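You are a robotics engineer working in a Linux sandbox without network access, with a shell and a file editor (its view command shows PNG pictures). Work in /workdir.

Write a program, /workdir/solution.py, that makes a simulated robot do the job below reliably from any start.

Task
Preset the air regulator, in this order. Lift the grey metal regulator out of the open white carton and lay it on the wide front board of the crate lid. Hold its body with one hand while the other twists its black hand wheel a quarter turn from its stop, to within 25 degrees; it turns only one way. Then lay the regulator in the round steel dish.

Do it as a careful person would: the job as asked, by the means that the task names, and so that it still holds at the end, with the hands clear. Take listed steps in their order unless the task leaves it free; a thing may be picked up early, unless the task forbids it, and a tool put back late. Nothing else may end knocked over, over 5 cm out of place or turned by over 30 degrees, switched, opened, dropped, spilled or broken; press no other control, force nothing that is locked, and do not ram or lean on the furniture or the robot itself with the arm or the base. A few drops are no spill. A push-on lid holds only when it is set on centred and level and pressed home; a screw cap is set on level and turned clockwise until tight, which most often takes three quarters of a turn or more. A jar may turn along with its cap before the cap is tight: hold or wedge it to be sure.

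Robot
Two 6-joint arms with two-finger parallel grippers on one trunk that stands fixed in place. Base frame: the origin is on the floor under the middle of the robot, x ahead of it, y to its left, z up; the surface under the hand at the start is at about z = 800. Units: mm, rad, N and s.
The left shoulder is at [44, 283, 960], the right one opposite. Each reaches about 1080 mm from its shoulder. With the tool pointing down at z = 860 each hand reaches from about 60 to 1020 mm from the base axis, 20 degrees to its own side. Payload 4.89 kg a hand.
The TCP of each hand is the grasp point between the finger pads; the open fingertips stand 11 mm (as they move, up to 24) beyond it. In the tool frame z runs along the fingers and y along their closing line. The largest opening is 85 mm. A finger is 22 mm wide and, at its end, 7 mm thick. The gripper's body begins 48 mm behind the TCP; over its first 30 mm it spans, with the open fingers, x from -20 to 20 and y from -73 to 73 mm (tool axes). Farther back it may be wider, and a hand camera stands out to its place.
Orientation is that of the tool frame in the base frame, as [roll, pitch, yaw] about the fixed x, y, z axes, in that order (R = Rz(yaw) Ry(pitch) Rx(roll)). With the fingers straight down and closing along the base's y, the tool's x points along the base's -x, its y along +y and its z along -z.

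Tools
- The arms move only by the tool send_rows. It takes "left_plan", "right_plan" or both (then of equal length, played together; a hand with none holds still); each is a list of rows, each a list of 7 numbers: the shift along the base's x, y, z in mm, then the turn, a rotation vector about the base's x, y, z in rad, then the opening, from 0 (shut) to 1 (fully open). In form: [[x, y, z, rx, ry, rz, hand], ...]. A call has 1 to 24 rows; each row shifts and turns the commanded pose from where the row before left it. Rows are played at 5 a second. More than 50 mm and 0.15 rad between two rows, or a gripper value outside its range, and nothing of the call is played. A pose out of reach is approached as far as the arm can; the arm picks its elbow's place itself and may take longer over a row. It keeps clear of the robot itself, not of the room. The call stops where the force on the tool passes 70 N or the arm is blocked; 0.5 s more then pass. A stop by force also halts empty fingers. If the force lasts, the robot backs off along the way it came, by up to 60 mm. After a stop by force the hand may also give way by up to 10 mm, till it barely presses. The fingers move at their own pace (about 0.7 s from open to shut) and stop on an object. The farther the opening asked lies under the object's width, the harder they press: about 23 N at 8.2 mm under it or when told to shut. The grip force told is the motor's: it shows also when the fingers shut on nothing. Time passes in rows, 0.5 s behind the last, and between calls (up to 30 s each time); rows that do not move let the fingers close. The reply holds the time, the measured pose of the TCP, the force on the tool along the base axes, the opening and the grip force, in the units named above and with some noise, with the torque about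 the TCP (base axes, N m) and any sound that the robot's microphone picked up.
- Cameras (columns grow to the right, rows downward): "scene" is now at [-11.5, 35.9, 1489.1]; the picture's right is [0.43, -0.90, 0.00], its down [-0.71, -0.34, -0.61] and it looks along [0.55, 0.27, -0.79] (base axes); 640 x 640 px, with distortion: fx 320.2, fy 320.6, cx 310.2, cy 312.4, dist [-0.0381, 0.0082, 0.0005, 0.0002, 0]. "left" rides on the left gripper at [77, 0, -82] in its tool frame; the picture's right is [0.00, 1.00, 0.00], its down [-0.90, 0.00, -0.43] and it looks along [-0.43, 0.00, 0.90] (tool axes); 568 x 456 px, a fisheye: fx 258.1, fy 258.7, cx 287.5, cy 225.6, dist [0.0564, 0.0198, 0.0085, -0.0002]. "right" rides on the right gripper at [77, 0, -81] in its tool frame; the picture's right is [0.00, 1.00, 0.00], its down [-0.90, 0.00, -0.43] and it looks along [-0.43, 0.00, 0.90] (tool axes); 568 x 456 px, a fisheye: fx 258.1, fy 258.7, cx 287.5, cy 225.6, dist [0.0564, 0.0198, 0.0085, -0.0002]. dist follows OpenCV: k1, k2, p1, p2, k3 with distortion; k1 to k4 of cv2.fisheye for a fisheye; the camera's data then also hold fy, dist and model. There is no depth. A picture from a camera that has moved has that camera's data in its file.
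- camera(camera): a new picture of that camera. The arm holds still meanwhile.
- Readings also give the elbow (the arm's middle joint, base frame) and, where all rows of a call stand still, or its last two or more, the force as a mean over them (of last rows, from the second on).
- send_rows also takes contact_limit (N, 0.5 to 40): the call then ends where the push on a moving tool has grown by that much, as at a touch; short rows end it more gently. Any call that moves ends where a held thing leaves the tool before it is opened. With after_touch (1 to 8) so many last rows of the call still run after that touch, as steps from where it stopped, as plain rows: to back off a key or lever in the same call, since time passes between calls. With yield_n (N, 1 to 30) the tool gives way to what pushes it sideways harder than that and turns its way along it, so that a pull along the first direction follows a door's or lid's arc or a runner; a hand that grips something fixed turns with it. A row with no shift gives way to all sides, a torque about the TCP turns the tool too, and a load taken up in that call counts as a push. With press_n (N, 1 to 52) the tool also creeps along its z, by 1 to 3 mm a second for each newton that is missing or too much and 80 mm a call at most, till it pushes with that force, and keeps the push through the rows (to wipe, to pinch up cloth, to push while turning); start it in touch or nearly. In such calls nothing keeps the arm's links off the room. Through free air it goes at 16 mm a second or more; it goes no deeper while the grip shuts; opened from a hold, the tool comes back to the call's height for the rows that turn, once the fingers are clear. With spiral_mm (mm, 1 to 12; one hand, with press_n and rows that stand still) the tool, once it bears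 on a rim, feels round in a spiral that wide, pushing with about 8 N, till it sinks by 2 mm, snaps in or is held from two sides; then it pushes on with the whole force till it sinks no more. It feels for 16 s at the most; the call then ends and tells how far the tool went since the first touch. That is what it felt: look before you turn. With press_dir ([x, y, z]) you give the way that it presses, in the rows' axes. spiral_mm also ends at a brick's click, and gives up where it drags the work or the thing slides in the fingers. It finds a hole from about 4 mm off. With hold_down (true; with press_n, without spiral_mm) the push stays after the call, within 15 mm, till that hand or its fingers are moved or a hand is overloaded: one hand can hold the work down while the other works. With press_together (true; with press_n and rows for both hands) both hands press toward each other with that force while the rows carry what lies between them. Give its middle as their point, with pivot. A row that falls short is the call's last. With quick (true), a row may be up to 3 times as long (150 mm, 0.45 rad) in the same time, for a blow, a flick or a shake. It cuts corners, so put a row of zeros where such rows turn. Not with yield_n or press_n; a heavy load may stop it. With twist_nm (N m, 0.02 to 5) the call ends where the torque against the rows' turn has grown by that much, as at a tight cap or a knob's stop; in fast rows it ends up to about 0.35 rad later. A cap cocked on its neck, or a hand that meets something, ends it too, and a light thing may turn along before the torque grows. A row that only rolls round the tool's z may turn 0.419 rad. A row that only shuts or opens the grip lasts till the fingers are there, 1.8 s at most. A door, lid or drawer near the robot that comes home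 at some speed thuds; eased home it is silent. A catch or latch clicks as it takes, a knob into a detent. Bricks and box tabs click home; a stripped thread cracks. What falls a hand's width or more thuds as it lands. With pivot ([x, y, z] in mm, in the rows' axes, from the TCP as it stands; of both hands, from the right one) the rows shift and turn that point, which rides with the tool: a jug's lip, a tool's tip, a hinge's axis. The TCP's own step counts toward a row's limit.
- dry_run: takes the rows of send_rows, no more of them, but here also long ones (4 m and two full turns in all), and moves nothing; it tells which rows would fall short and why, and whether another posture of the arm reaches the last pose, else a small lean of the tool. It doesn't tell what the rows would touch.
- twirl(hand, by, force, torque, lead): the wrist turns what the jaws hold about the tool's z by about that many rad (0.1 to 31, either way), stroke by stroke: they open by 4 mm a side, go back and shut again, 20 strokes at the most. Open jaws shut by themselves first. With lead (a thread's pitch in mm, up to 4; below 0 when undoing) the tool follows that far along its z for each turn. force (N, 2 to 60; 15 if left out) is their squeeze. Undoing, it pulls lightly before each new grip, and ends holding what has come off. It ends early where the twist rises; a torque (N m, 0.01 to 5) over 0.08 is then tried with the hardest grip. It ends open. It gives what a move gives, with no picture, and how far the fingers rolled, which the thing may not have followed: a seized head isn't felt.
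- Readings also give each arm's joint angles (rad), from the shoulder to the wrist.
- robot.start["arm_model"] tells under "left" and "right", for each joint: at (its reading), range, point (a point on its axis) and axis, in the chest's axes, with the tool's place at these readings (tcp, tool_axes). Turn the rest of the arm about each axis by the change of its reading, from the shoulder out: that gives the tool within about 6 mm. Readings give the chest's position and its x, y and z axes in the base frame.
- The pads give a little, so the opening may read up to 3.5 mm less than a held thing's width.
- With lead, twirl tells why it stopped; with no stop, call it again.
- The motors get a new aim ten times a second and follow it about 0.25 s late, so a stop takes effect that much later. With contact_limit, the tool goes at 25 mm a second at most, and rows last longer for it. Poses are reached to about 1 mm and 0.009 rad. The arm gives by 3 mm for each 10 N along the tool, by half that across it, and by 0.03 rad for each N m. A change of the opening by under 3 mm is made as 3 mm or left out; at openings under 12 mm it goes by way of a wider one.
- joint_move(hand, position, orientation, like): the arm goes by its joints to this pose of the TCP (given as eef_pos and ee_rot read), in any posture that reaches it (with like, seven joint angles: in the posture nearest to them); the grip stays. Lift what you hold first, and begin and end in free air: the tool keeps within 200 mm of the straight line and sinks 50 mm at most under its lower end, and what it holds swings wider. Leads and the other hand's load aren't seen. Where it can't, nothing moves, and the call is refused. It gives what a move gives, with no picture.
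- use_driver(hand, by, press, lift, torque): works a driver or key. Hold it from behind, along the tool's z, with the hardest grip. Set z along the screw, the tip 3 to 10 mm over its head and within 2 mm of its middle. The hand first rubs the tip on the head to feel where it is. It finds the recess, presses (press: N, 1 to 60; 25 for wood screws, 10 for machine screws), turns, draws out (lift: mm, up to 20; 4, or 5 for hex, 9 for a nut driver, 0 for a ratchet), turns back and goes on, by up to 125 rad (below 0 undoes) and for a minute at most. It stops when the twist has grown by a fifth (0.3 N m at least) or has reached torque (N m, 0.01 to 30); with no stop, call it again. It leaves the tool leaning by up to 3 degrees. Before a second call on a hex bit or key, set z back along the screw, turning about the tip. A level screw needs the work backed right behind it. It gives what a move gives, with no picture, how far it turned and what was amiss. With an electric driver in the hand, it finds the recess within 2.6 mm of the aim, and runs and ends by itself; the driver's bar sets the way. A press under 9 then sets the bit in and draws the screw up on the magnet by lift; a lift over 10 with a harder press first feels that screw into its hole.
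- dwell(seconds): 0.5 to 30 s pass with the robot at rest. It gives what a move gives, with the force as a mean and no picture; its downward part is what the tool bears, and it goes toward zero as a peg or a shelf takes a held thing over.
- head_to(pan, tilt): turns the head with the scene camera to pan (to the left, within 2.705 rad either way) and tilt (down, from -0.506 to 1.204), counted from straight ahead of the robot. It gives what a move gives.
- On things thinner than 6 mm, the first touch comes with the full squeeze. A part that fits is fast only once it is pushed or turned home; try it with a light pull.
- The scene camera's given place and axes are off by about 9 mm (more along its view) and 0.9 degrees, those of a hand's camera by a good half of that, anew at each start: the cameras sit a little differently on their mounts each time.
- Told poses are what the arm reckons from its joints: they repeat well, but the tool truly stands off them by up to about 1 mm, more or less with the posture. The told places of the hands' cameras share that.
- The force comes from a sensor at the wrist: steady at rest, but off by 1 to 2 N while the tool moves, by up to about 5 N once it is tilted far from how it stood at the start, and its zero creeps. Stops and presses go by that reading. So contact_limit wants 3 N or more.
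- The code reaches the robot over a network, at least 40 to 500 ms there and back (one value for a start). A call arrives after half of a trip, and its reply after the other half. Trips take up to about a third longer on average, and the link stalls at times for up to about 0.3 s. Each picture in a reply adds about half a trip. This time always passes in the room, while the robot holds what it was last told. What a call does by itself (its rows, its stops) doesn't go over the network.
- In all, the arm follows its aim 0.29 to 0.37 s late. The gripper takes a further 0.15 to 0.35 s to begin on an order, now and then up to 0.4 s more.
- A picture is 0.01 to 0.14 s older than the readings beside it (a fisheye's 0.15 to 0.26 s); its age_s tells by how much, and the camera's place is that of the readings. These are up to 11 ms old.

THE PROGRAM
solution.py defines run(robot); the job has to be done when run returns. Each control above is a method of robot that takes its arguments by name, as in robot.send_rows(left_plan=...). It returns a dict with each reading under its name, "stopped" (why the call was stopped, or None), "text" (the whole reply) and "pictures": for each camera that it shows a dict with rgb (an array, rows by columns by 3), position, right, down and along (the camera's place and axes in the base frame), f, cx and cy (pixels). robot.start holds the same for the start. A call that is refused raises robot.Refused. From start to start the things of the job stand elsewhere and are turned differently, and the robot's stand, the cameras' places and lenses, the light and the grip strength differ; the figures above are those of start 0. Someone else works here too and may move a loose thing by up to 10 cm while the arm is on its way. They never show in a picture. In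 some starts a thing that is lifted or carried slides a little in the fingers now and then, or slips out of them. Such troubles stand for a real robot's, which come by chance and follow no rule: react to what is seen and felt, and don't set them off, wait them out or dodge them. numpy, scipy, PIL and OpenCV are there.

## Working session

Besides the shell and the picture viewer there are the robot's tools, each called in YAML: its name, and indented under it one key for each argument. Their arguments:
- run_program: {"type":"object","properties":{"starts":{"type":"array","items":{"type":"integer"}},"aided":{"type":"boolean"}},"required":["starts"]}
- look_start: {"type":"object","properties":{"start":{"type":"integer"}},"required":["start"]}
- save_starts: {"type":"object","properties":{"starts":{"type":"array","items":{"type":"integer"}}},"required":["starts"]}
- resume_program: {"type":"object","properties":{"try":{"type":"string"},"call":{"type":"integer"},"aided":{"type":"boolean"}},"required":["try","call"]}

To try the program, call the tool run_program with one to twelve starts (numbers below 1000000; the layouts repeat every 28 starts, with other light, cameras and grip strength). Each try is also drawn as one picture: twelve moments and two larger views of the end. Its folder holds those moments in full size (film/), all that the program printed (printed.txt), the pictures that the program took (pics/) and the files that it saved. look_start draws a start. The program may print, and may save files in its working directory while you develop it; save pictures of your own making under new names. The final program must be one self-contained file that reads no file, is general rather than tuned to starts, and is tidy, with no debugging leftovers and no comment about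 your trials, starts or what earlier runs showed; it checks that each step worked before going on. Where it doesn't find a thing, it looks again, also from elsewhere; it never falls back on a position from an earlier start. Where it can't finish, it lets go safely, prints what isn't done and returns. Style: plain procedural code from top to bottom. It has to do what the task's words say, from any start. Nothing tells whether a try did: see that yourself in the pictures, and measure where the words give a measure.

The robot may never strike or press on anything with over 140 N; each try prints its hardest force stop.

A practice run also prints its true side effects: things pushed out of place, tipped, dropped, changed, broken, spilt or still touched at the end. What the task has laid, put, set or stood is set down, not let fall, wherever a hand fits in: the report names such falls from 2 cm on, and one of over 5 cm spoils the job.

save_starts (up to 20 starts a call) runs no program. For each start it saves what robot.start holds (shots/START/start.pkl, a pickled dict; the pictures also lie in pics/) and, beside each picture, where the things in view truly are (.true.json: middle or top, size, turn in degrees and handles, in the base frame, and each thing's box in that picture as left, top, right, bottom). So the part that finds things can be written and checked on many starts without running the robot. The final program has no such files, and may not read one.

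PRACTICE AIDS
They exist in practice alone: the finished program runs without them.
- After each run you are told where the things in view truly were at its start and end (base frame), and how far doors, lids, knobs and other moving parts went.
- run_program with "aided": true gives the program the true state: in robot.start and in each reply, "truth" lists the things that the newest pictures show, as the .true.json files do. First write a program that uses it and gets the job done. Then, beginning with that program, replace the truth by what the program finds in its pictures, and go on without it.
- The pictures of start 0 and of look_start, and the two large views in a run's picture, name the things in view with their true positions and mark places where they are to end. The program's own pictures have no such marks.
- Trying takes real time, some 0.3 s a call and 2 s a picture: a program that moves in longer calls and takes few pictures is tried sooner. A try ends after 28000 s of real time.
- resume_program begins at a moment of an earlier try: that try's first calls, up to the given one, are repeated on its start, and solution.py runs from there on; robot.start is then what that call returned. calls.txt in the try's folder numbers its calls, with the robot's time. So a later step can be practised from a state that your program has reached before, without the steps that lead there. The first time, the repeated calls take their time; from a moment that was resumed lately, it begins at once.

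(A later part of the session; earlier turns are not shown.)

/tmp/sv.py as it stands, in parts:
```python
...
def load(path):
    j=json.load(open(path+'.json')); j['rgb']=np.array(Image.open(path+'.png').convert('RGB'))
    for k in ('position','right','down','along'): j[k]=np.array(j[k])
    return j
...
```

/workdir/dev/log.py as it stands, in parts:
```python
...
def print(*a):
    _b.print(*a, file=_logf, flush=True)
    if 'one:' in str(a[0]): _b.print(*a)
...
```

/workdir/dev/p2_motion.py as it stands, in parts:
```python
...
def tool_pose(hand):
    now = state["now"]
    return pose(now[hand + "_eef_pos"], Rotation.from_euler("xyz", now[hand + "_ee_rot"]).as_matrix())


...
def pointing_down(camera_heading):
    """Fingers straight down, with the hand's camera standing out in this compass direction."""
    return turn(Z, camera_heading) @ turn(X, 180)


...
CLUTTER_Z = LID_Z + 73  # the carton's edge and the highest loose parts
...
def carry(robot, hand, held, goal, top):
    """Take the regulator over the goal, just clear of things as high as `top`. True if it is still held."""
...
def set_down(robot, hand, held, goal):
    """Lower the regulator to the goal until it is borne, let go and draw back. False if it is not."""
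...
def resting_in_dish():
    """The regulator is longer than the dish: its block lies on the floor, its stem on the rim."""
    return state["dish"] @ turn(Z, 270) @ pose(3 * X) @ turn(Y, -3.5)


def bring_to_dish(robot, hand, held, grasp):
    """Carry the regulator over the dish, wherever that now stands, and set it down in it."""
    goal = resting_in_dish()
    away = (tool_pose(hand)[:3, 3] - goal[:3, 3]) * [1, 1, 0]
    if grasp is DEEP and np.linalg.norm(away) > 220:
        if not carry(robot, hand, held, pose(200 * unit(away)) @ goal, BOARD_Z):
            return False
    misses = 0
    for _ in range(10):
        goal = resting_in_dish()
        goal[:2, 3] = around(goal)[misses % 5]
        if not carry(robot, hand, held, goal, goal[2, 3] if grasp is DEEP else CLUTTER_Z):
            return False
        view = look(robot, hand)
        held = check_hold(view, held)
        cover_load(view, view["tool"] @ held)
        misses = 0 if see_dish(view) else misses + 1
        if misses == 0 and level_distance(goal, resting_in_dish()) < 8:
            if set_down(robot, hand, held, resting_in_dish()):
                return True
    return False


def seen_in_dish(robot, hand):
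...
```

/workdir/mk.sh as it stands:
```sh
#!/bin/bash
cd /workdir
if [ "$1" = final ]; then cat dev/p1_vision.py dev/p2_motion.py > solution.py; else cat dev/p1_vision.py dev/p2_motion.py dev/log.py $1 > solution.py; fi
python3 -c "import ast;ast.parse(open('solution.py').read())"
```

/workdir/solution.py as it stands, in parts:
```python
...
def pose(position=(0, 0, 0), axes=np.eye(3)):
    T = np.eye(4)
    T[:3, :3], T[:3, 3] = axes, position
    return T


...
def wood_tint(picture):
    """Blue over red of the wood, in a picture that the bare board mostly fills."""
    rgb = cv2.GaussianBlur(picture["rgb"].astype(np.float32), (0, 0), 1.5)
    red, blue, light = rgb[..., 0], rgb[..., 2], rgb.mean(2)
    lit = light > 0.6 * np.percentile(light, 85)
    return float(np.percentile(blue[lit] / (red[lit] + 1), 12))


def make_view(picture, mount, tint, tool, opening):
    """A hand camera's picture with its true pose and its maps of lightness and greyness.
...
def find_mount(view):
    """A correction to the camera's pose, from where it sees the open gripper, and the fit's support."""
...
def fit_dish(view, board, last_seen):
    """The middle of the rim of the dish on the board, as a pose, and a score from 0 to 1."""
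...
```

```bash
cd /workdir; python3 - <<'E'
p='dev/p2_motion.py'; s=open(p).read()
old='''    """Carry the regulator over the dish, wherever that now stands, and set it down in it."""
    goal = resting_in_dish()
'''
new='''    """Carry the regulator over the dish, wherever that now stands, and set it down in it.

    Where that fails, it is brought back over the place that it was taken from.
    """
    source, goal = tool_pose(hand) @ held, resting_in_dish()
'''
assert old in s; s=s.replace(old,new)
old='''            if set_down(robot, hand, held, resting_in_dish()):
                return True
    return False
'''
new='''            if set_down(robot, hand, held, resting_in_dish()):
                return True
    carry(robot, hand, held, source, CLUTTER_Z)
    return False
'''
assert old in s; s=s.replace(old,new)
open(p,'w').write(s)
E
./mk.sh final; diff runs/027_start20/solution.py solution.py
cat >> /tmp/sv.py <<'E'
print('--- with the wrong board')
last=None
for n,hand,p in (('007_right','right',(500,-220,1080)),('010_left','left',(420,180,1000)),('014_right','right',(420,-180,1000))):
    pic=load(d+n); v=make_view(pic,np.eye(4),wood_tint(pic),pose(p)@pointing_down(180),85)
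    c,fit=find_mount(v); v['camera']=v['camera']@c
    r,s=fit_dish(v,559.9,None); print(n,r[:3,3].round(),round(s,2))
E
python3 /tmp/sv.py; for s in 21 22 26; do echo == $s; awk '{printf "%s ", substr($4,1,1)} END {print ""}' runs/027_start$s/calls.txt; done
```

```text
426c426,429
<     """x of the middle of the front board, from where the wood begins in front of the robot."""
---
>     """x of the middle of the front board, from where the wood begins in front of the robot.
> 
>     That edge must run straight through most of the picture, as the dish's rim does not.
>     """
430,435c433,437
<     first = wood.argmax(1)
<     rows = np.flatnonzero((first > 5) & seen[np.arange(len(first)), first - 5])
<     if len(rows) < 40:
<         return None
<     edge = points[rows, first[rows], 0]
<     if np.median(abs(edge - np.median(edge))) > 15:
---
>     rows = np.flatnonzero(wood.any(1))
>     first = wood[rows].argmax(1)
>     begins = points[rows, first, 0]
>     on_edge = (first > 5) & seen[rows, first - 5]
>     if on_edge.sum() < 40:
437c439,440
<     return float(np.median(edge)) + BOARD_DEPTH / 2
---
>     edge = float(np.median(begins[on_edge]))
>     return edge + BOARD_DEPTH / 2 if np.mean(abs(begins - edge) < 12) > 0.55 else None
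957,958c960,964
<     """Carry the regulator over the dish, wherever that now stands, and set it down in it."""
<     goal = resting_in_dish()
---
>     """Carry the regulator over the dish, wherever that now stands, and set it down in it.
> 
>     Where that fails, it is brought back over the place that it was taken from.
>     """
>     source, goal = tool_pose(hand) @ held, resting_in_dish()
975a982
>     carry(robot, hand, held, source, CLUTTER_Z)
003_left [ 423.3  220.4 1160.1] tint 0.781 mount 0.93 board None
   dish 415 [370.  57. 859.] 0.97
007_right [ 422.9 -219.2 1162.2] tint 0.757 mount 0.92 board 406.0387412487291
   dish 406.0387412487291 [368.  57. 859.] 0.86
   dish 415 [368.  57. 859.] 0.86
010_left [ 343.2  180.5 1080. ] tint 0.785 mount 0.91 board 405.8071557195294
   dish 405.8071557195294 [369.  57. 859.] 0.81
   dish 415 [369.  57. 859.] 0.81
014_right [ 343.4 -179.5 1082.4] tint 0.754 mount 0.98 board 405.9832822832097
   dish 405.9832822832097 [368.  58. 859.] 0.82
   dish 415 [368.  58. 859.] 0.82
--- with the wrong board
007_right [ 612. -130.  859.] 0.43
010_left [604. -58. 859.] 0.67
014_right [603. 122. 859.] 0.69
== 21
s d c s d c s s d c s d c s s s s s d c s s s d s s s d c s d c s s s s s s s s s s s d c s d c s d c s s s s d s s s d c s d c s s s s s d c s s s d s s s d c s d c s s s s d c s s s s s s s s s s s s s s s s s s s s s d c s s d c s s s s s s s d c s s s d s s s s d c 
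== 22
s d c s d c s s d c s d c s s s s s d c s s s d s s s d c s d c s s s s d c s s s s s s s s s s s s s s s s s s s s s d c s s d c s s s s s d s s s s d c s s d c s s s s s d c s s s d s s s s d c 
== 26
s d c s d c s s d c s d c s s s s s d c s s s d s s s d c s d c s s s s d c s s s s s s s s s s s s s s s s s s s s s d c s d c s d c s d c s d c s s s s s s s d c s s s d s s s d c 
```

run_program:
  starts: [52,160497]

```text
start 52: the program ran to its end; ended at 146 s after 82 calls; force stops 0; side effects: none; picture: runs/028_start52/film.png
truly, at the start (base frame, mm): air regulator middle [851.0, 191.0, 828.0], turned -88.0 degrees; front lid board top [415.0, 20.0, 817.0], turned -90.0 degrees; regulator hand wheel middle [854.0, 96.0, 828.0], turned to -0.0 degrees (shut 0.0, open 2160.0); parts dish top [368.0, 57.0, 831.0], turned 114.0 degrees; 45 mm O-ring middle [624.0, -154.0, 808.0], turned -90.0 degrees; o-ring bag middle [645.0, -165.0, 804.0]; 53 mm O-ring middle [616.0, -167.0, 804.0], turned -90.0 degrees; 9 x 16 x 3.5 mm stem seal middle [622.0, -159.0, 803.0], turned -90.0 degrees; 14 mm O-ring middle [664.0, -180.0, 802.0], turned -90.0 degrees; flat flange gasket middle [616.0, -165.0, 801.0], turned -90.0 degrees; 14 mm O-ring middle [664.0, -165.0, 802.0], turned -90.0 degrees; 14 mm O-ring middle [677.0, -173.0, 803.0], turned -90.0 degrees; small o-ring bag middle [670.0, -165.0, 802.0]; 32 mm O-ring middle [675.0, 445.0, 802.0], turned -90.0 degrees; 32 mm O-ring middle [640.0, 470.0, 802.0], turned -90.0 degrees; open poly bag middle [682.0, 458.0, 801.0]
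truly, at the end (base frame, mm): air regulator middle [369.0, 53.0, 859.0], turned -90.0 degrees; front lid board top [415.0, 20.0, 817.0], turned -90.0 degrees; regulator hand wheel middle [369.0, -42.0, 864.0], turned to 89.9 degrees (shut 0.0, open 2160.0); parts dish top [368.0, 57.0, 831.0], turned 114.0 degrees; regulator adjusting screw middle [369.0, -23.0, 863.0], slid to 0.3 (shut 0.0, open 8.0); steel parts dish middle [368.0, 57.0, 838.0], turned 114.0 degrees; adjustable spanner middle [640.0, -440.0, 808.0], turned -65.0 degrees; 53 mm O-ring middle [616.0, -167.0, 804.0], turned -90.0 degrees; flat flange gasket middle [616.0, -165.0, 801.0], turned -90.0 degrees; 45 mm O-ring middle [624.0, -154.0, 808.0], turned -90.0 degrees; 9 x 16 x 3.5 mm stem seal middle [622.0, -159.0, 803.0], turned -90.0 degrees; o-ring bag middle [645.0, -165.0, 804.0]; 43 x 59 x 6.5 mm piston seal middle [615.0, 26.0, 812.0], turned -90.0 degrees; 64 mm O-ring middle [621.0, 27.0, 817.0], turned -90.0 degrees; 14 mm O-ring middle [664.0, -180.0, 802.0], turned -90.0 degrees; grey rubber diaphragm middle [617.0, 26.0, 801.0], turned -90.0 degrees
truly, parts that move: regulator hand wheel turns from 0 (shut) to 2160 (open) degrees: -0 at the start, -0 to 90.2 on the way, 89.9 at the end; carton lid turns from 0 (shut) to 150 (open) degrees: 150 at the start, 150 to 150 on the way, 150 at the end; regulator adjusting screw slides from 0 (shut) to 8 (open) mm: -0 at the start, -0 to 0.3 on the way, 0.3 at the end
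Done: the regulator is preset and lies in the dish.

start 160497: the program ran to its end; ended at 162 s after 84 calls; force stops 0; side effects: none; picture: runs/028_start160497/film.png
truly, at the start (base frame, mm): air regulator middle [901.0, 191.0, 828.0], turned -88.0 degrees; front lid board top [465.0, 20.0, 817.0], turned -90.0 degrees; regulator hand wheel middle [904.0, 96.0, 828.0], turned to -0.0 degrees (shut 0.0, open 2160.0); parts dish top [486.0, -214.0, 831.0], turned 58.0 degrees; steel parts dish middle [486.0, -214.0, 838.0], turned 58.0 degrees; 53 mm O-ring middle [666.0, -167.0, 804.0], turned -90.0 degrees; 45 mm O-ring middle [674.0, -154.0, 808.0], turned -90.0 degrees; flat flange gasket middle [666.0, -165.0, 801.0], turned -90.0 degrees; 9 x 16 x 3.5 mm stem seal middle [672.0, -159.0, 803.0], turned -90.0 degrees; chevron seal set middle [672.0, 158.0, 814.0], turned -90.0 degrees; 8 x 20 x 6 mm valve seat middle [655.0, 212.0, 804.0], turned -90.0 degrees; thermal switch middle [655.0, 127.0, 804.0], turned -88.0 degrees; o-ring bag middle [695.0, -165.0, 804.0]; chevron seal set middle [698.0, 119.0, 821.0], turned 122.0 degrees; rubber valve cup middle [685.0, 212.0, 806.0], turned -90.0 degrees; grey wiper ring middle [685.0, 252.0, 805.0], turned -90.0 degrees
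truly, at the end (base frame, mm): air regulator middle [487.0, -218.0, 859.0], turned -90.0 degrees; front lid board top [465.0, 20.0, 817.0], turned -90.0 degrees; regulator hand wheel middle [487.0, -313.0, 865.0], turned to 89.4 degrees (shut 0.0, open 2160.0); parts dish top [486.0, -214.0, 831.0], turned 58.0 degrees; regulator adjusting screw middle [487.0, -294.0, 863.0], slid to 0.3 (shut 0.0, open 8.0); steel parts dish middle [486.0, -214.0, 838.0], turned 58.0 degrees; 53 mm O-ring middle [666.0, -167.0, 804.0], turned -90.0 degrees; 45 mm O-ring middle [674.0, -154.0, 808.0], turned -90.0 degrees; flat flange gasket middle [666.0, -165.0, 801.0], turned -90.0 degrees; 9 x 16 x 3.5 mm stem seal middle [672.0, -159.0, 803.0], turned -90.0 degrees; o-ring bag middle [695.0, -165.0, 804.0]; 32 mm O-ring middle [690.0, 470.0, 802.0], turned -90.0 degrees; 14 mm O-ring middle [714.0, -180.0, 802.0], turned -90.0 degrees; 28 x 50 x 5 mm rod seal middle [678.0, -53.0, 804.0], turned -90.0 degrees; 14 mm O-ring middle [714.0, -165.0, 802.0], turned -90.0 degrees; small o-ring bag middle [720.0, -165.0, 802.0]
truly, parts that move: regulator hand wheel turns from 0 (shut) to 2160 (open) degrees: -0 at the start, -0 to 89.5 on the way, 89.4 at the end; carton lid turns from 0 (shut) to 150 (open) degrees: 150 at the start, 150 to 150 on the way, 150 at the end; regulator adjusting screw slides from 0 (shut) to 8 (open) mm: -0 at the start, -0 to 0.3 on the way, 0.3 at the end
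Done: the regulator is preset and lies in the dish.
```

View /workdir/runs/028_start52/film.png

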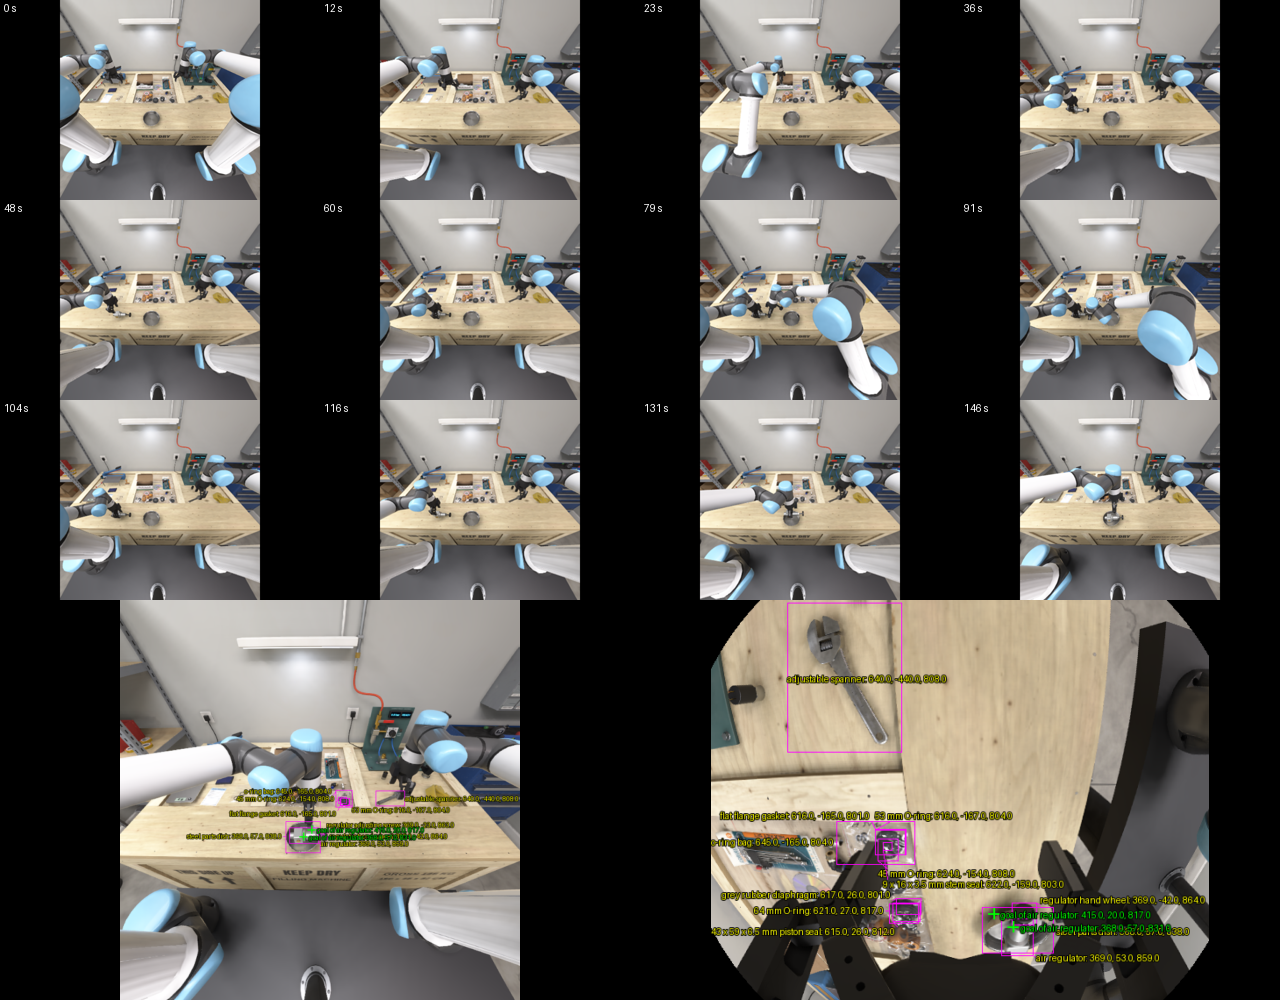

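```bash
cd /workdir
python3 - <<'E'
from PIL import Image, ImageDraw
import glob
for s in (21,22):
    fs=sorted(f for f in glob.glob(f'/workdir/runs/027_start{s}/pics/*.png') if '/000_' not in f)
    W,H=284,228; c=6; r=-(-len(fs)//c)
    im=Image.new('RGB',(W*c,H*r))
    for i,f in enumerate(fs):
        p=Image.open(f).convert('RGB').resize((W,H)); ImageDraw.Draw(p).text((5,5),f.split('/')[-1],fill=(255,255,0)); im.paste(p,((i%c)*W,(i//c)*H))
    im.save(f'/tmp/m{s}.png')
E
```

```text
(no output)
```

run_program:
  starts: [798540,770149,130995,444430,169248,781805,412444,730700]

```text
start 798540: the program ran to its end; ended at 157 s after 90 calls; force stops 0; side effects: none; picture: runs/029_start798540/film.png
truly, at the start (base frame, mm): air regulator middle [901.0, 141.0, 828.0], turned -88.0 degrees; front lid board top [465.0, -30.0, 817.0], turned -90.0 degrees; parts dish top [391.0, -449.0, 831.0], turned -172.0 degrees; 53 mm O-ring middle [666.0, -217.0, 804.0], turned -90.0 degrees; 45 mm O-ring middle [674.0, -204.0, 808.0], turned -90.0 degrees; flat flange gasket middle [666.0, -215.0, 801.0], turned -90.0 degrees; 9 x 16 x 3.5 mm stem seal middle [672.0, -209.0, 803.0], turned -90.0 degrees; o-ring bag middle [694.0, -215.0, 804.0]; 14 mm O-ring middle [714.0, -230.0, 802.0], turned -90.0 degrees; 14 mm O-ring middle [714.0, -215.0, 802.0], turned -90.0 degrees; 28 x 50 x 5 mm rod seal middle [678.0, -103.0, 804.0], turned -90.0 degrees; small o-ring bag middle [720.0, -215.0, 802.0]; 28 x 50 x 7 mm rod seal middle [696.0, -107.0, 810.0], turned -90.0 degrees; 46 mm O-ring middle [699.0, -101.0, 815.0], turned -91.0 degrees; grey rubber washer middle [684.0, -105.0, 801.0], turned -90.0 degrees; 14 mm O-ring middle [727.0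, -223.0, 803.0], turned -90.0 degrees
truly, at the end (base frame, mm): air regulator middle [391.0, -453.0, 859.0], turned -91.0 degrees; front lid board top [465.0, -30.0, 817.0], turned -90.0 degrees; regulator hand wheel middle [389.0, -548.0, 864.0], turned to 92.2 degrees (shut 0.0, open 2160.0); parts dish top [391.0, -449.0, 831.0], turned -172.0 degrees; regulator adjusting screw middle [390.0, -528.0, 863.0], slid to 0.3 (shut 0.0, open 8.0); steel parts dish middle [391.0, -449.0, 838.0], turned -172.0 degrees; grey wiper ring middle [685.0, 202.0, 805.0], turned -90.0 degrees; open poly bag middle [732.0, 408.0, 801.0]; 8 x 20 x 6 mm valve seat middle [655.0, 162.0, 804.0], turned -90.0 degrees; small bush bag middle [708.0, 203.0, 803.0]; rubber valve cup middle [685.0, 162.0, 806.0], turned -90.0 degrees; small cup bag middle [696.0, 163.0, 804.0]; valve parts bag middle [713.0, 181.0, 805.0]; chevron seal set middle [672.0, 108.0, 814.0], turned -90.0 degrees; check card middle [705.0, 565.0, 800.0], turned -94.0 degrees; adjustable spanner middle [690.0, -490.0, 808.0], turned -65.0 degrees
truly, parts that move: regulator hand wheel turns from 0 (shut) to 2160 (open) degrees: -0 at the start, -0 to 92.3 on the way, 92.2 at the end; carton lid turns from 0 (shut) to 150 (open) degrees: 150 at the start, 150 to 150 on the way, 150 at the end; regulator adjusting screw slides from 0 (shut) to 8 (open) mm: -0 at the start, -0 to 0.3 on the way, 0.3 at the end
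Done: the regulator is preset and lies in the dish.

start 770149: the program ran to its end; ended at 169 s after 84 calls; force stops 0; side effects: none; picture: runs/029_start770149/film.png
truly, at the start (base frame, mm): air regulator middle [901.0, 191.0, 828.0], turned -88.0 degrees; front lid board top [465.0, 20.0, 817.0], turned -90.0 degrees; regulator hand wheel middle [904.0, 96.0, 828.0], turned to -0.0 degrees (shut 0.0, open 2160.0); parts dish top [393.0, -285.0, 831.0], turned 100.0 degrees; chevron seal set middle [672.0, 158.0, 814.0], turned -90.0 degrees; thermal switch middle [655.0, 127.0, 804.0], turned -88.0 degrees; 8 x 20 x 6 mm valve seat middle [655.0, 212.0, 804.0], turned -90.0 degrees; chevron seal set middle [698.0, 119.0, 821.0], turned 122.0 degrees; rubber valve cup middle [685.0, 212.0, 806.0], turned -90.0 degrees; oval rubber gasket cap middle [673.0, 87.0, 805.0], turned -56.0 degrees; small cup bag middle [696.0, 213.0, 804.0]; chevron seal set middle [718.0, 158.0, 814.0], turned -90.0 degrees; grey wiper ring middle [685.0, 252.0, 805.0], turned -90.0 degrees; 64 mm O-ring middle [671.0, 27.0, 817.0], turned -90.0 degrees; 43 x 59 x 6.5 mm piston seal middle [665.0, 26.0, 812.0], turned -90.0 degrees; chevron seal set middle [728.0, 82.0, 822.0], turned 135.0 degrees
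truly, at the end (base frame, mm): air regulator middle [394.0, -290.0, 859.0], turned -91.0 degrees; front lid board top [465.0, 20.0, 817.0], turned -90.0 degrees; regulator hand wheel middle [392.0, -385.0, 865.0], turned to 90.9 degrees (shut 0.0, open 2160.0); parts dish top [393.0, -285.0, 831.0], turned 100.0 degrees; regulator adjusting screw middle [393.0, -366.0, 864.0], slid to 0.3 (shut 0.0, open 8.0); steel parts dish middle [393.0, -285.0, 838.0], turned 100.0 degrees; 32 mm O-ring middle [690.0, 470.0, 802.0], turned -90.0 degrees; 32 mm O-ring middle [725.0, 445.0, 802.0], turned -90.0 degrees; open poly bag middle [732.0, 458.0, 801.0]; grey wiper ring middle [685.0, 252.0, 805.0], turned -90.0 degrees; 8 x 20 x 6 mm valve seat middle [655.0, 212.0, 804.0], turned -90.0 degrees; grey guide bush middle [710.0, 252.0, 808.0], turned -55.0 degrees; small bush bag middle [708.0, 253.0, 803.0]; 53 mm O-ring middle [666.0, -167.0, 804.0], turned -90.0 degrees; flat flange gasket middle [666.0, -165.0, 801.0], turned -90.0 degrees; rubber valve cup middle [685.0, 212.0, 806.0], turned -90.0 degrees
truly, parts that move: regulator hand wheel turns from 0 (shut) to 2160 (open) degrees: -0 at the start, -0 to 91 on the way, 90.9 at the end; carton lid turns from 0 (shut) to 150 (open) degrees: 150 at the start, 150 to 150 on the way, 150 at the end; regulator adjusting screw slides from 0 (shut) to 8 (open) mm: -0 at the start, -0 to 0.3 on the way, 0.3 at the end
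Done: the regulator is preset and lies in the dish.

start 130995: the program ran to its end; ended at 148 s after 84 calls; force stops 0; side effects: none; picture: runs/029_start130995/film.png
truly, at the start (base frame, mm): air regulator middle [951.0, 141.0, 828.0], turned -88.0 degrees; front lid board top [515.0, -30.0, 817.0], turned -90.0 degrees; regulator hand wheel middle [954.0, 46.0, 828.0], turned to -0.0 degrees (shut 0.0, open 2160.0); parts dish top [488.0, -396.0, 831.0], turned -104.0 degrees; 53 mm O-ring middle [716.0, -217.0, 804.0], turned -90.0 degrees; 45 mm O-ring middle [724.0, -204.0, 808.0], turned -90.0 degrees; flat flange gasket middle [716.0, -215.0, 801.0], turned -90.0 degrees; 9 x 16 x 3.5 mm stem seal middle [722.0, -209.0, 803.0], turned -90.0 degrees; o-ring bag middle [744.0, -215.0, 804.0]; 14 mm O-ring middle [764.0, -230.0, 802.0], turned -90.0 degrees; 14 mm O-ring middle [764.0, -215.0, 802.0], turned -90.0 degrees; 14 mm O-ring middle [777.0, -223.0, 803.0], turned -90.0 degrees; small o-ring bag middle [770.0, -215.0, 802.0]; steel parts dish middle [488.0, -396.0, 838.0], turned -104.0 degrees; steel hex nipple middle [832.0, -219.0, 810.0], turned 88.0 degrees; 28 x 50 x 7 mm rod seal middle [746.0, -107.0, 810.0], turned -90.0 degrees
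truly, at the end (base frame, mm): air regulator middle [488.0, -402.0, 859.0], turned -90.0 degrees; front lid board top [515.0, -30.0, 817.0], turned -90.0 degrees; regulator hand wheel middle [487.0, -496.0, 865.0], turned to 89.7 degrees (shut 0.0, open 2160.0); parts dish top [488.0, -396.0, 831.0], turned -104.0 degrees; regulator adjusting screw middle [487.0, -477.0, 864.0], slid to 0.3 (shut 0.0, open 8.0); steel parts dish middle [488.0, -396.0, 838.0], turned -104.0 degrees; 53 mm O-ring middle [716.0, -217.0, 804.0], turned -90.0 degrees; flat flange gasket middle [716.0, -215.0, 801.0], turned -90.0 degrees; 9 x 16 x 3.5 mm stem seal middle [722.0, -209.0, 803.0], turned -90.0 degrees; 45 mm O-ring middle [724.0, -204.0, 808.0], turned -90.0 degrees; adjustable spanner middle [740.0, -490.0, 808.0], turned -65.0 degrees; o-ring bag middle [744.0, -215.0, 804.0]; 14 mm O-ring middle [764.0, -230.0, 802.0], turned -90.0 degrees; open poly bag middle [782.0, 408.0, 801.0]; 14 mm O-ring middle [764.0, -215.0, 802.0], turned -90.0 degrees; small o-ring bag middle [770.0, -215.0, 802.0]
truly, parts that move: regulator hand wheel turns from 0 (shut) to 2160 (open) degrees: -0 at the start, -0 to 89.8 on the way, 89.7 at the end; carton lid turns from 0 (shut) to 150 (open) degrees: 150 at the start, 150 to 150 on the way, 150 at the end; regulator adjusting screw slides from 0 (shut) to 8 (open) mm: -0 at the start, -0 to 0.3 on the way, 0.3 at the end
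Done: the regulator is preset and lies in the dish.

start 444430: the program ran to its end; ended at 171 s after 90 calls; force stops 0; side effects: none; picture: runs/029_start444430/film.png
truly, at the start (base frame, mm): air regulator middle [901.0, 242.0, 828.0], turned -88.0 degrees; front lid board top [465.0, 70.0, 817.0], turned -90.0 degrees; regulator hand wheel middle [904.0, 147.0, 828.0], turned to -0.0 degrees (shut 0.0, open 2160.0); parts dish top [412.0, -163.0, 831.0], turned -172.0 degrees; steel parts dish middle [412.0, -163.0, 838.0], turned -172.0 degrees; 8 x 20 x 6 mm valve seat middle [655.0, 262.0, 804.0], turned -90.0 degrees; grey wiper ring middle [685.0, 302.0, 805.0], turned -90.0 degrees; 53 mm O-ring middle [666.0, -117.0, 804.0], turned -90.0 degrees; rubber valve cup middle [685.0, 262.0, 806.0], turned -90.0 degrees; grey guide bush middle [710.0, 302.0, 808.0], turned -55.0 degrees; 45 mm O-ring middle [674.0, -104.0, 808.0], turned -90.0 degrees; flat flange gasket middle [666.0, -115.0, 801.0], turned -90.0 degrees; small bush bag middle [708.0, 303.0, 803.0]; 9 x 16 x 3.5 mm stem seal middle [672.0, -109.0, 803.0], turned -90.0 degrees; small cup bag middle [696.0, 263.0, 804.0]; chevron seal set middle [672.0, 208.0, 814.0], turned -90.0 degrees
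truly, at the end (base frame, mm): air regulator middle [412.0, -167.0, 859.0], turned -90.0 degrees; front lid board top [465.0, 70.0, 817.0], turned -90.0 degrees; regulator hand wheel middle [412.0, -262.0, 864.0], turned to 89.1 degrees (shut 0.0, open 2160.0); parts dish top [412.0, -163.0, 831.0], turned -172.0 degrees; regulator adjusting screw middle [412.0, -242.0, 863.0], slid to 0.3 (shut 0.0, open 8.0); steel parts dish middle [412.0, -163.0, 838.0], turned -172.0 degrees; adjustable spanner middle [690.0, -390.0, 808.0], turned -65.0 degrees; 53 mm O-ring middle [666.0, -117.0, 804.0], turned -90.0 degrees; flat flange gasket middle [666.0, -115.0, 801.0], turned -90.0 degrees; 45 mm O-ring middle [674.0, -104.0, 808.0], turned -90.0 degrees; 9 x 16 x 3.5 mm stem seal middle [672.0, -109.0, 803.0], turned -90.0 degrees; o-ring bag middle [695.0, -115.0, 804.0]; 14 mm O-ring middle [714.0, -130.0, 802.0], turned -90.0 degrees; 14 mm O-ring middle [714.0, -115.0, 802.0], turned -90.0 degrees; rag middle [718.0, -693.0, 813.0], its own corners [[735.0, -684.0, 801.0], [804.0, -754.0, 801.0], [673.0, -804.0, 822.0], [635.0, -656.0, 801.0]], 49% lying open; small o-ring bag middle [720.0, -115.0, 802.0]
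truly, parts that move: regulator hand wheel turns from 0 (shut) to 2160 (open) degrees: -0 at the start, -0 to 89.3 on the way, 89.1 at the end; carton lid turns from 0 (shut) to 150 (open) degrees: 150 at the start, 150 to 150 on the way, 150 at the end; regulator adjusting screw slides from 0 (shut) to 8 (open) mm: -0 at the start, -0 to 0.3 on the way, 0.3 at the end
Done: the regulator is preset and lies in the dish.

start 169248: the program ran to its end; ended at 126 s after 82 calls; force stops 0; side effects: none; picture: runs/029_start169248/film.png
truly, at the start (base frame, mm): air regulator middle [901.0, 191.0, 828.0], turned -88.0 degrees; front lid board top [465.0, 20.0, 817.0], turned -90.0 degrees; regulator hand wheel middle [904.0, 96.0, 828.0], turned to -0.0 degrees (shut 0.0, open 2160.0); parts dish top [472.0, -97.0, 831.0], turned -48.0 degrees; 53 mm O-ring middle [666.0, -167.0, 804.0], turned -90.0 degrees; 45 mm O-ring middle [674.0, -154.0, 808.0], turned -90.0 degrees; flat flange gasket middle [666.0, -165.0, 801.0], turned -90.0 degrees; 9 x 16 x 3.5 mm stem seal middle [672.0, -159.0, 803.0], turned -90.0 degrees; o-ring bag middle [695.0, -165.0, 804.0]; 14 mm O-ring middle [714.0, -180.0, 802.0], turned -90.0 degrees; 14 mm O-ring middle [714.0, -165.0, 802.0], turned -90.0 degrees; 14 mm O-ring middle [727.0, -173.0, 803.0], turned -90.0 degrees; small o-ring bag middle [720.0, -165.0, 802.0]; adjustable spanner middle [690.0, -440.0, 808.0], turned -65.0 degrees; steel hex nipple middle [782.0, -169.0, 810.0], turned 88.0 degrees; steel parts dish middle [472.0, -97.0, 838.0], turned -48.0 degrees
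truly, at the end (base frame, mm): air regulator middle [473.0, -100.0, 859.0], turned -90.0 degrees; front lid board top [465.0, 20.0, 817.0], turned -90.0 degrees; regulator hand wheel middle [472.0, -195.0, 864.0], turned to 90.0 degrees (shut 0.0, open 2160.0); parts dish top [472.0, -97.0, 831.0], turned -48.0 degrees; regulator adjusting screw middle [472.0, -175.0, 863.0], slid to 0.3 (shut 0.0, open 8.0); steel parts dish middle [472.0, -97.0, 838.0], turned -48.0 degrees; 53 mm O-ring middle [666.0, -167.0, 804.0], turned -90.0 degrees; 45 mm O-ring middle [674.0, -154.0, 808.0], turned -90.0 degrees; flat flange gasket middle [666.0, -165.0, 801.0], turned -90.0 degrees; 9 x 16 x 3.5 mm stem seal middle [672.0, -159.0, 803.0], turned -90.0 degrees; 28 x 50 x 5 mm rod seal middle [678.0, -53.0, 804.0], turned -90.0 degrees; adjustable spanner middle [690.0, -440.0, 808.0], turned -65.0 degrees; o-ring bag middle [695.0, -165.0, 804.0]; grey rubber washer middle [684.0, -55.0, 801.0], turned -90.0 degrees; 46 mm O-ring middle [699.0, -51.0, 815.0], turned -91.0 degrees; 28 x 50 x 7 mm rod seal middle [696.0, -57.0, 810.0], turned -90.0 degrees
truly, parts that move: regulator hand wheel turns from 0 (shut) to 2160 (open) degrees: -0 at the start, -0 to 90 on the way, 90 at the end; carton lid turns from 0 (shut) to 150 (open) degrees: 150 at the start, 150 to 150 on the way, 150 at the end; regulator adjusting screw slides from 0 (shut) to 8 (open) mm: -0 at the start, -0 to 0.3 on the way, 0.3 at the end
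Done: the regulator is preset and lies in the dish.

start 781805: the program ran to its end; ended at 167 s after 90 calls; force stops 0; side effects: none; picture: runs/029_start781805/film.png
truly, at the start (base frame, mm): air regulator middle [951.0, 191.0, 828.0], turned -88.0 degrees; front lid board top [515.0, 20.0, 817.0], turned -90.0 degrees; parts dish top [494.0, -392.0, 831.0], turned 174.0 degrees; 8 x 20 x 6 mm valve seat middle [705.0, 212.0, 804.0], turned -90.0 degrees; chevron seal set middle [722.0, 158.0, 814.0], turned -90.0 degrees; thermal switch middle [705.0, 127.0, 804.0], turned -88.0 degrees; rubber valve cup middle [735.0, 212.0, 806.0], turned -90.0 degrees; grey wiper ring middle [735.0, 252.0, 805.0], turned -90.0 degrees; steel parts dish middle [494.0, -392.0, 838.0], turned 174.0 degrees; small cup bag middle [746.0, 213.0, 804.0]; chevron seal set middle [748.0, 119.0, 821.0], turned 122.0 degrees; grey guide bush middle [760.0, 252.0, 808.0], turned -55.0 degrees; small bush bag middle [758.0, 253.0, 803.0]; valve parts bag middle [763.0, 230.0, 805.0]; oval rubber gasket cap middle [723.0, 87.0, 805.0], turned -56.0 degrees; chevron seal set middle [768.0, 158.0, 814.0], turned -90.0 degrees
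truly, at the end (base frame, mm): air regulator middle [494.0, -399.0, 859.0], turned -91.0 degrees; front lid board top [515.0, 20.0, 817.0], turned -90.0 degrees; regulator hand wheel middle [493.0, -493.0, 865.0], turned to 89.3 degrees (shut 0.0, open 2160.0); parts dish top [494.0, -392.0, 831.0], turned 174.0 degrees; regulator adjusting screw middle [493.0, -474.0, 864.0], slid to 0.3 (shut 0.0, open 8.0); steel parts dish middle [494.0, -392.0, 838.0], turned 174.0 degrees; adjustable spanner middle [740.0, -440.0, 808.0], turned -65.0 degrees; 32 mm O-ring middle [740.0, 470.0, 802.0], turned -90.0 degrees; 53 mm O-ring middle [716.0, -167.0, 804.0], turned -90.0 degrees; flat flange gasket middle [716.0, -165.0, 801.0], turned -90.0 degrees; 9 x 16 x 3.5 mm stem seal middle [722.0, -159.0, 803.0], turned -90.0 degrees; 45 mm O-ring middle [724.0, -154.0, 808.0], turned -90.0 degrees; 32 mm O-ring middle [775.0, 445.0, 802.0], turned -90.0 degrees; grey wiper ring middle [735.0, 252.0, 805.0], turned -90.0 degrees; 8 x 20 x 6 mm valve seat middle [705.0, 212.0, 804.0], turned -90.0 degrees; open poly bag middle [782.0, 458.0, 801.0]
truly, parts that move: carton lid turns from 0 (shut) to 150 (open) degrees: 150 at the start, 150 to 150 on the way, 150 at the end; regulator hand wheel turns from 0 (shut) to 2160 (open) degrees: -0 at the start, -0 to 89.5 on the way, 89.3 at the end; regulator adjusting screw slides from 0 (shut) to 8 (open) mm: -0 at the start, -0 to 0.3 on the way, 0.3 at the end
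Done: the regulator is preset and lies in the dish.

start 412444: the program ran to its end; ended at 155 s after 88 calls; force stops 0; side effects: none; picture: runs/029_start412444/film.png
truly, at the start (base frame, mm): air regulator middle [851.0, 242.0, 828.0], turned -88.0 degrees; front lid board top [415.0, 70.0, 817.0], turned -90.0 degrees; regulator hand wheel middle [854.0, 147.0, 828.0], turned to -0.0 degrees (shut 0.0, open 2160.0); parts dish top [481.0, -194.0, 831.0], turned 82.0 degrees; steel parts dish middle [481.0, -194.0, 838.0], turned 82.0 degrees; 8 x 20 x 6 mm valve seat middle [605.0, 262.0, 804.0], turned -90.0 degrees; chevron seal set middle [622.0, 208.0, 814.0], turned -90.0 degrees; rubber valve cup middle [635.0, 262.0, 806.0], turned -90.0 degrees; grey wiper ring middle [635.0, 302.0, 805.0], turned -90.0 degrees; 45 mm O-ring middle [624.0, -104.0, 808.0], turned -90.0 degrees; 53 mm O-ring middle [616.0, -117.0, 804.0], turned -90.0 degrees; small cup bag middle [646.0, 263.0, 804.0]; grey guide bush middle [660.0, 302.0, 808.0], turned -55.0 degrees; dark red port plug middle [622.0, 208.0, 806.0], turned -90.0 degrees; 9 x 16 x 3.5 mm stem seal middle [622.0, -109.0, 803.0], turned -90.0 degrees; flat flange gasket middle [616.0, -115.0, 801.0], turned -90.0 degrees
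truly, at the end (base frame, mm): air regulator middle [483.0, -198.0, 859.0], turned -90.0 degrees; front lid board top [415.0, 70.0, 817.0], turned -90.0 degrees; regulator hand wheel middle [483.0, -293.0, 865.0], turned to 90.1 degrees (shut 0.0, open 2160.0); parts dish top [481.0, -194.0, 831.0], turned 82.0 degrees; regulator adjusting screw middle [483.0, -273.0, 863.0], slid to 0.3 (shut 0.0, open 8.0); steel parts dish middle [481.0, -194.0, 838.0], turned 82.0 degrees; 53 mm O-ring middle [616.0, -117.0, 804.0], turned -90.0 degrees; 45 mm O-ring middle [624.0, -104.0, 808.0], turned -90.0 degrees; flat flange gasket middle [616.0, -115.0, 801.0], turned -90.0 degrees; 9 x 16 x 3.5 mm stem seal middle [622.0, -109.0, 803.0], turned -90.0 degrees; o-ring bag middle [645.0, -115.0, 804.0]; 14 mm O-ring middle [664.0, -130.0, 802.0], turned -90.0 degrees; 14 mm O-ring middle [664.0, -115.0, 802.0], turned -90.0 degrees; 32 mm O-ring middle [640.0, 520.0, 802.0], turned -90.0 degrees; small o-ring bag middle [670.0, -115.0, 802.0]; 14 mm O-ring middle [677.0, -123.0, 803.0], turned -90.0 degrees
truly, parts that move: regulator hand wheel turns from 0 (shut) to 2160 (open) degrees: -0 at the start, -0 to 90.1 on the way, 90.1 at the end; carton lid turns from 0 (shut) to 150 (open) degrees: 150 at the start, 150 to 150 on the way, 150 at the end; regulator adjusting screw slides from 0 (shut) to 8 (open) mm: -0 at the start, -0 to 0.3 on the way, 0.3 at the end
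Done: the regulator is preset and lies in the dish.

start 730700: the program ran to its end; ended at 226 s after 120 calls; force stops 0; side effects: none; picture: runs/029_start730700/film.png
truly, at the start (base frame, mm): air regulator middle [851.0, 141.0, 828.0], turned -88.0 degrees; front lid board top [415.0, -30.0, 817.0], turned -90.0 degrees; regulator hand wheel middle [854.0, 46.0, 828.0], turned to -0.0 degrees (shut 0.0, open 2160.0); parts dish top [355.0, -452.0, 831.0], turned -57.0 degrees; chevron seal set middle [622.0, 108.0, 814.0], turned -90.0 degrees; chevron seal set middle [648.0, 69.0, 821.0], turned 122.0 degrees; thermal switch middle [605.0, 77.0, 804.0], turned -88.0 degrees; dark red port plug middle [622.0, 108.0, 806.0], turned -90.0 degrees; 8 x 20 x 6 mm valve seat middle [605.0, 162.0, 804.0], turned -90.0 degrees; chevron seal set middle [668.0, 108.0, 814.0], turned -90.0 degrees; oval rubber gasket cap middle [623.0, 37.0, 805.0], turned -56.0 degrees; rubber valve cup middle [635.0, 162.0, 806.0], turned -90.0 degrees; chevron seal set middle [678.0, 32.0, 822.0], turned 135.0 degrees; small cup bag middle [646.0, 163.0, 804.0]; big parts bag middle [682.0, 73.0, 811.0]; 64 mm O-ring middle [621.0, -23.0, 817.0], turned -90.0 degrees
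truly, at the end (base frame, mm): air regulator middle [354.0, -457.0, 859.0], turned -90.0 degrees; front lid board top [415.0, -30.0, 817.0], turned -90.0 degrees; regulator hand wheel middle [354.0, -552.0, 865.0], turned to 90.4 degrees (shut 0.0, open 2160.0); parts dish top [355.0, -452.0, 831.0], turned -57.0 degrees; regulator adjusting screw middle [354.0, -532.0, 864.0], slid to 0.3 (shut 0.0, open 8.0); steel parts dish middle [355.0, -452.0, 838.0], turned -57.0 degrees; 32 mm O-ring middle [640.0, 420.0, 802.0], turned -90.0 degrees; 32 mm O-ring middle [675.0, 395.0, 802.0], turned -90.0 degrees; open poly bag middle [682.0, 408.0, 801.0]; check card middle [655.0, 565.0, 800.0], turned -94.0 degrees; grey wiper ring middle [635.0, 202.0, 805.0], turned -90.0 degrees; grey guide bush middle [660.0, 202.0, 808.0], turned -55.0 degrees; small bush bag middle [658.0, 203.0, 803.0]; 8 x 20 x 6 mm valve seat middle [605.0, 162.0, 804.0], turned -90.0 degrees; rubber valve cup middle [635.0, 162.0, 806.0], turned -90.0 degrees; valve parts bag middle [663.0, 181.0, 805.0]
truly, parts that move: regulator hand wheel turns from 0 (shut) to 2160 (open) degrees: -0 at the start, -0 to 90.5 on the way, 90.4 at the end; carton lid turns from 0 (shut) to 150 (open) degrees: 150 at the start, 150 to 150 on the way, 150 at the end; regulator adjusting screw slides from 0 (shut) to 8 (open) mm: -0 at the start, -0 to 0.3 on the way, 0.3 at the end
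Done: the regulator is preset and lies in the dish.
```

```bash
cd /workdir; cmp solution.py runs/029_start730700/solution.py && echo same
for d in runs/028_* runs/029_*; do echo -n "$d: "; awk '{printf "%s", substr($4,1,1)} END {print ""}' $d/calls.txt; done
python3 - <<'E'
from PIL import Image, ImageDraw
import glob, json
def mont(fs,out,c=5,W=340,H=273,lab=lambda f:f.split('/')[-1]):
    r=-(-len(fs)//c); im=Image.new('RGB',(W*c,H*r))
    for i,f in enumerate(fs):
        p=Image.open(f).convert('RGB').resize((W,H)); pos=json.load(open(f[:-4]+'.json'))['position']
        ImageDraw.Draw(p).text((60,5),lab(f)+' '+str([round(v) for v in pos]),fill=(255,0,0)); im.paste(p,((i%c)*W,(i//c)*H))
    im.save(out)
pics=lambda d: sorted(f for f in glob.glob(d+'/pics/*.png') if '/000_' not in f)
mont(pics('runs/029_start730700'),'/tmp/m730.png')
mont([pics(d)[-1] for d in sorted(glob.glob('runs/02[89]_*'))],'/tmp/ends.png',lab=lambda f:f.split('/')[1])
E
```

```text
same
runs/028_start160497: sdcsdcssdcsdcsssssdcsssdsssdcsdcssssdcsssssssssssssssssssssdcssdcsssssssdcsssdssssdc
runs/028_start52: sdcsdcssdcsdcsssssdcsssdsssdcsdcssssdcsssssssssssssssssssssdcsdcsssssssdcsssdsssdc
runs/029_start130995: sdcsdcssdcsdcsssssdcsssdsssdcsdcssssdcsssssssssssssssssssssdcssdcsssssssdcsssdssssdc
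runs/029_start169248: sdcsdcssdcsdcsssssdcsssdsssdcsdcssssdcsssssssssssssssssssssdcsdcsssssssdcsssdsssdc
runs/029_start412444: sdcsdcssdcsdcsssssssssdcsssdsssdcsdcssssdcsssssssssssssssssssssdcssdcsssssssdcsssdssssdc
runs/029_start444430: sdcsdcssdcsdcsssssssdcsssdsssdcsdcsdcsdcssssdcsssssssssssssssssssssdcsdcsssssssdcsssdsssdc
runs/029_start730700: sdcsdcssdcsdcsssssdcsssdsssdcsdcssssdcsssssssssssssssssssssdcssdcssdcsdcsssssdsssdcsdcsdcssssdsssdcsdcsssssssdcsssdsssdc
runs/029_start770149: sdcsdcssdcsdcsssssdcsssdsssdcsdcssssdcsssssssssssssssssssssdcssdcsssssssdcsssdssssdc
runs/029_start781805: sdcsdcssdcsdcsssssdcsssdsssdcsdcssssdcsssssssssssssssssssssdcssdcssdcsdcsssssssdcsssdsssdc
runs/029_start798540: sdcsdcssdcsdcsssssdcsssdsssdcsdcsdcsdcssssdcsssssssssssssssssssssdcssdcsssssssdcsssdssssdc
```

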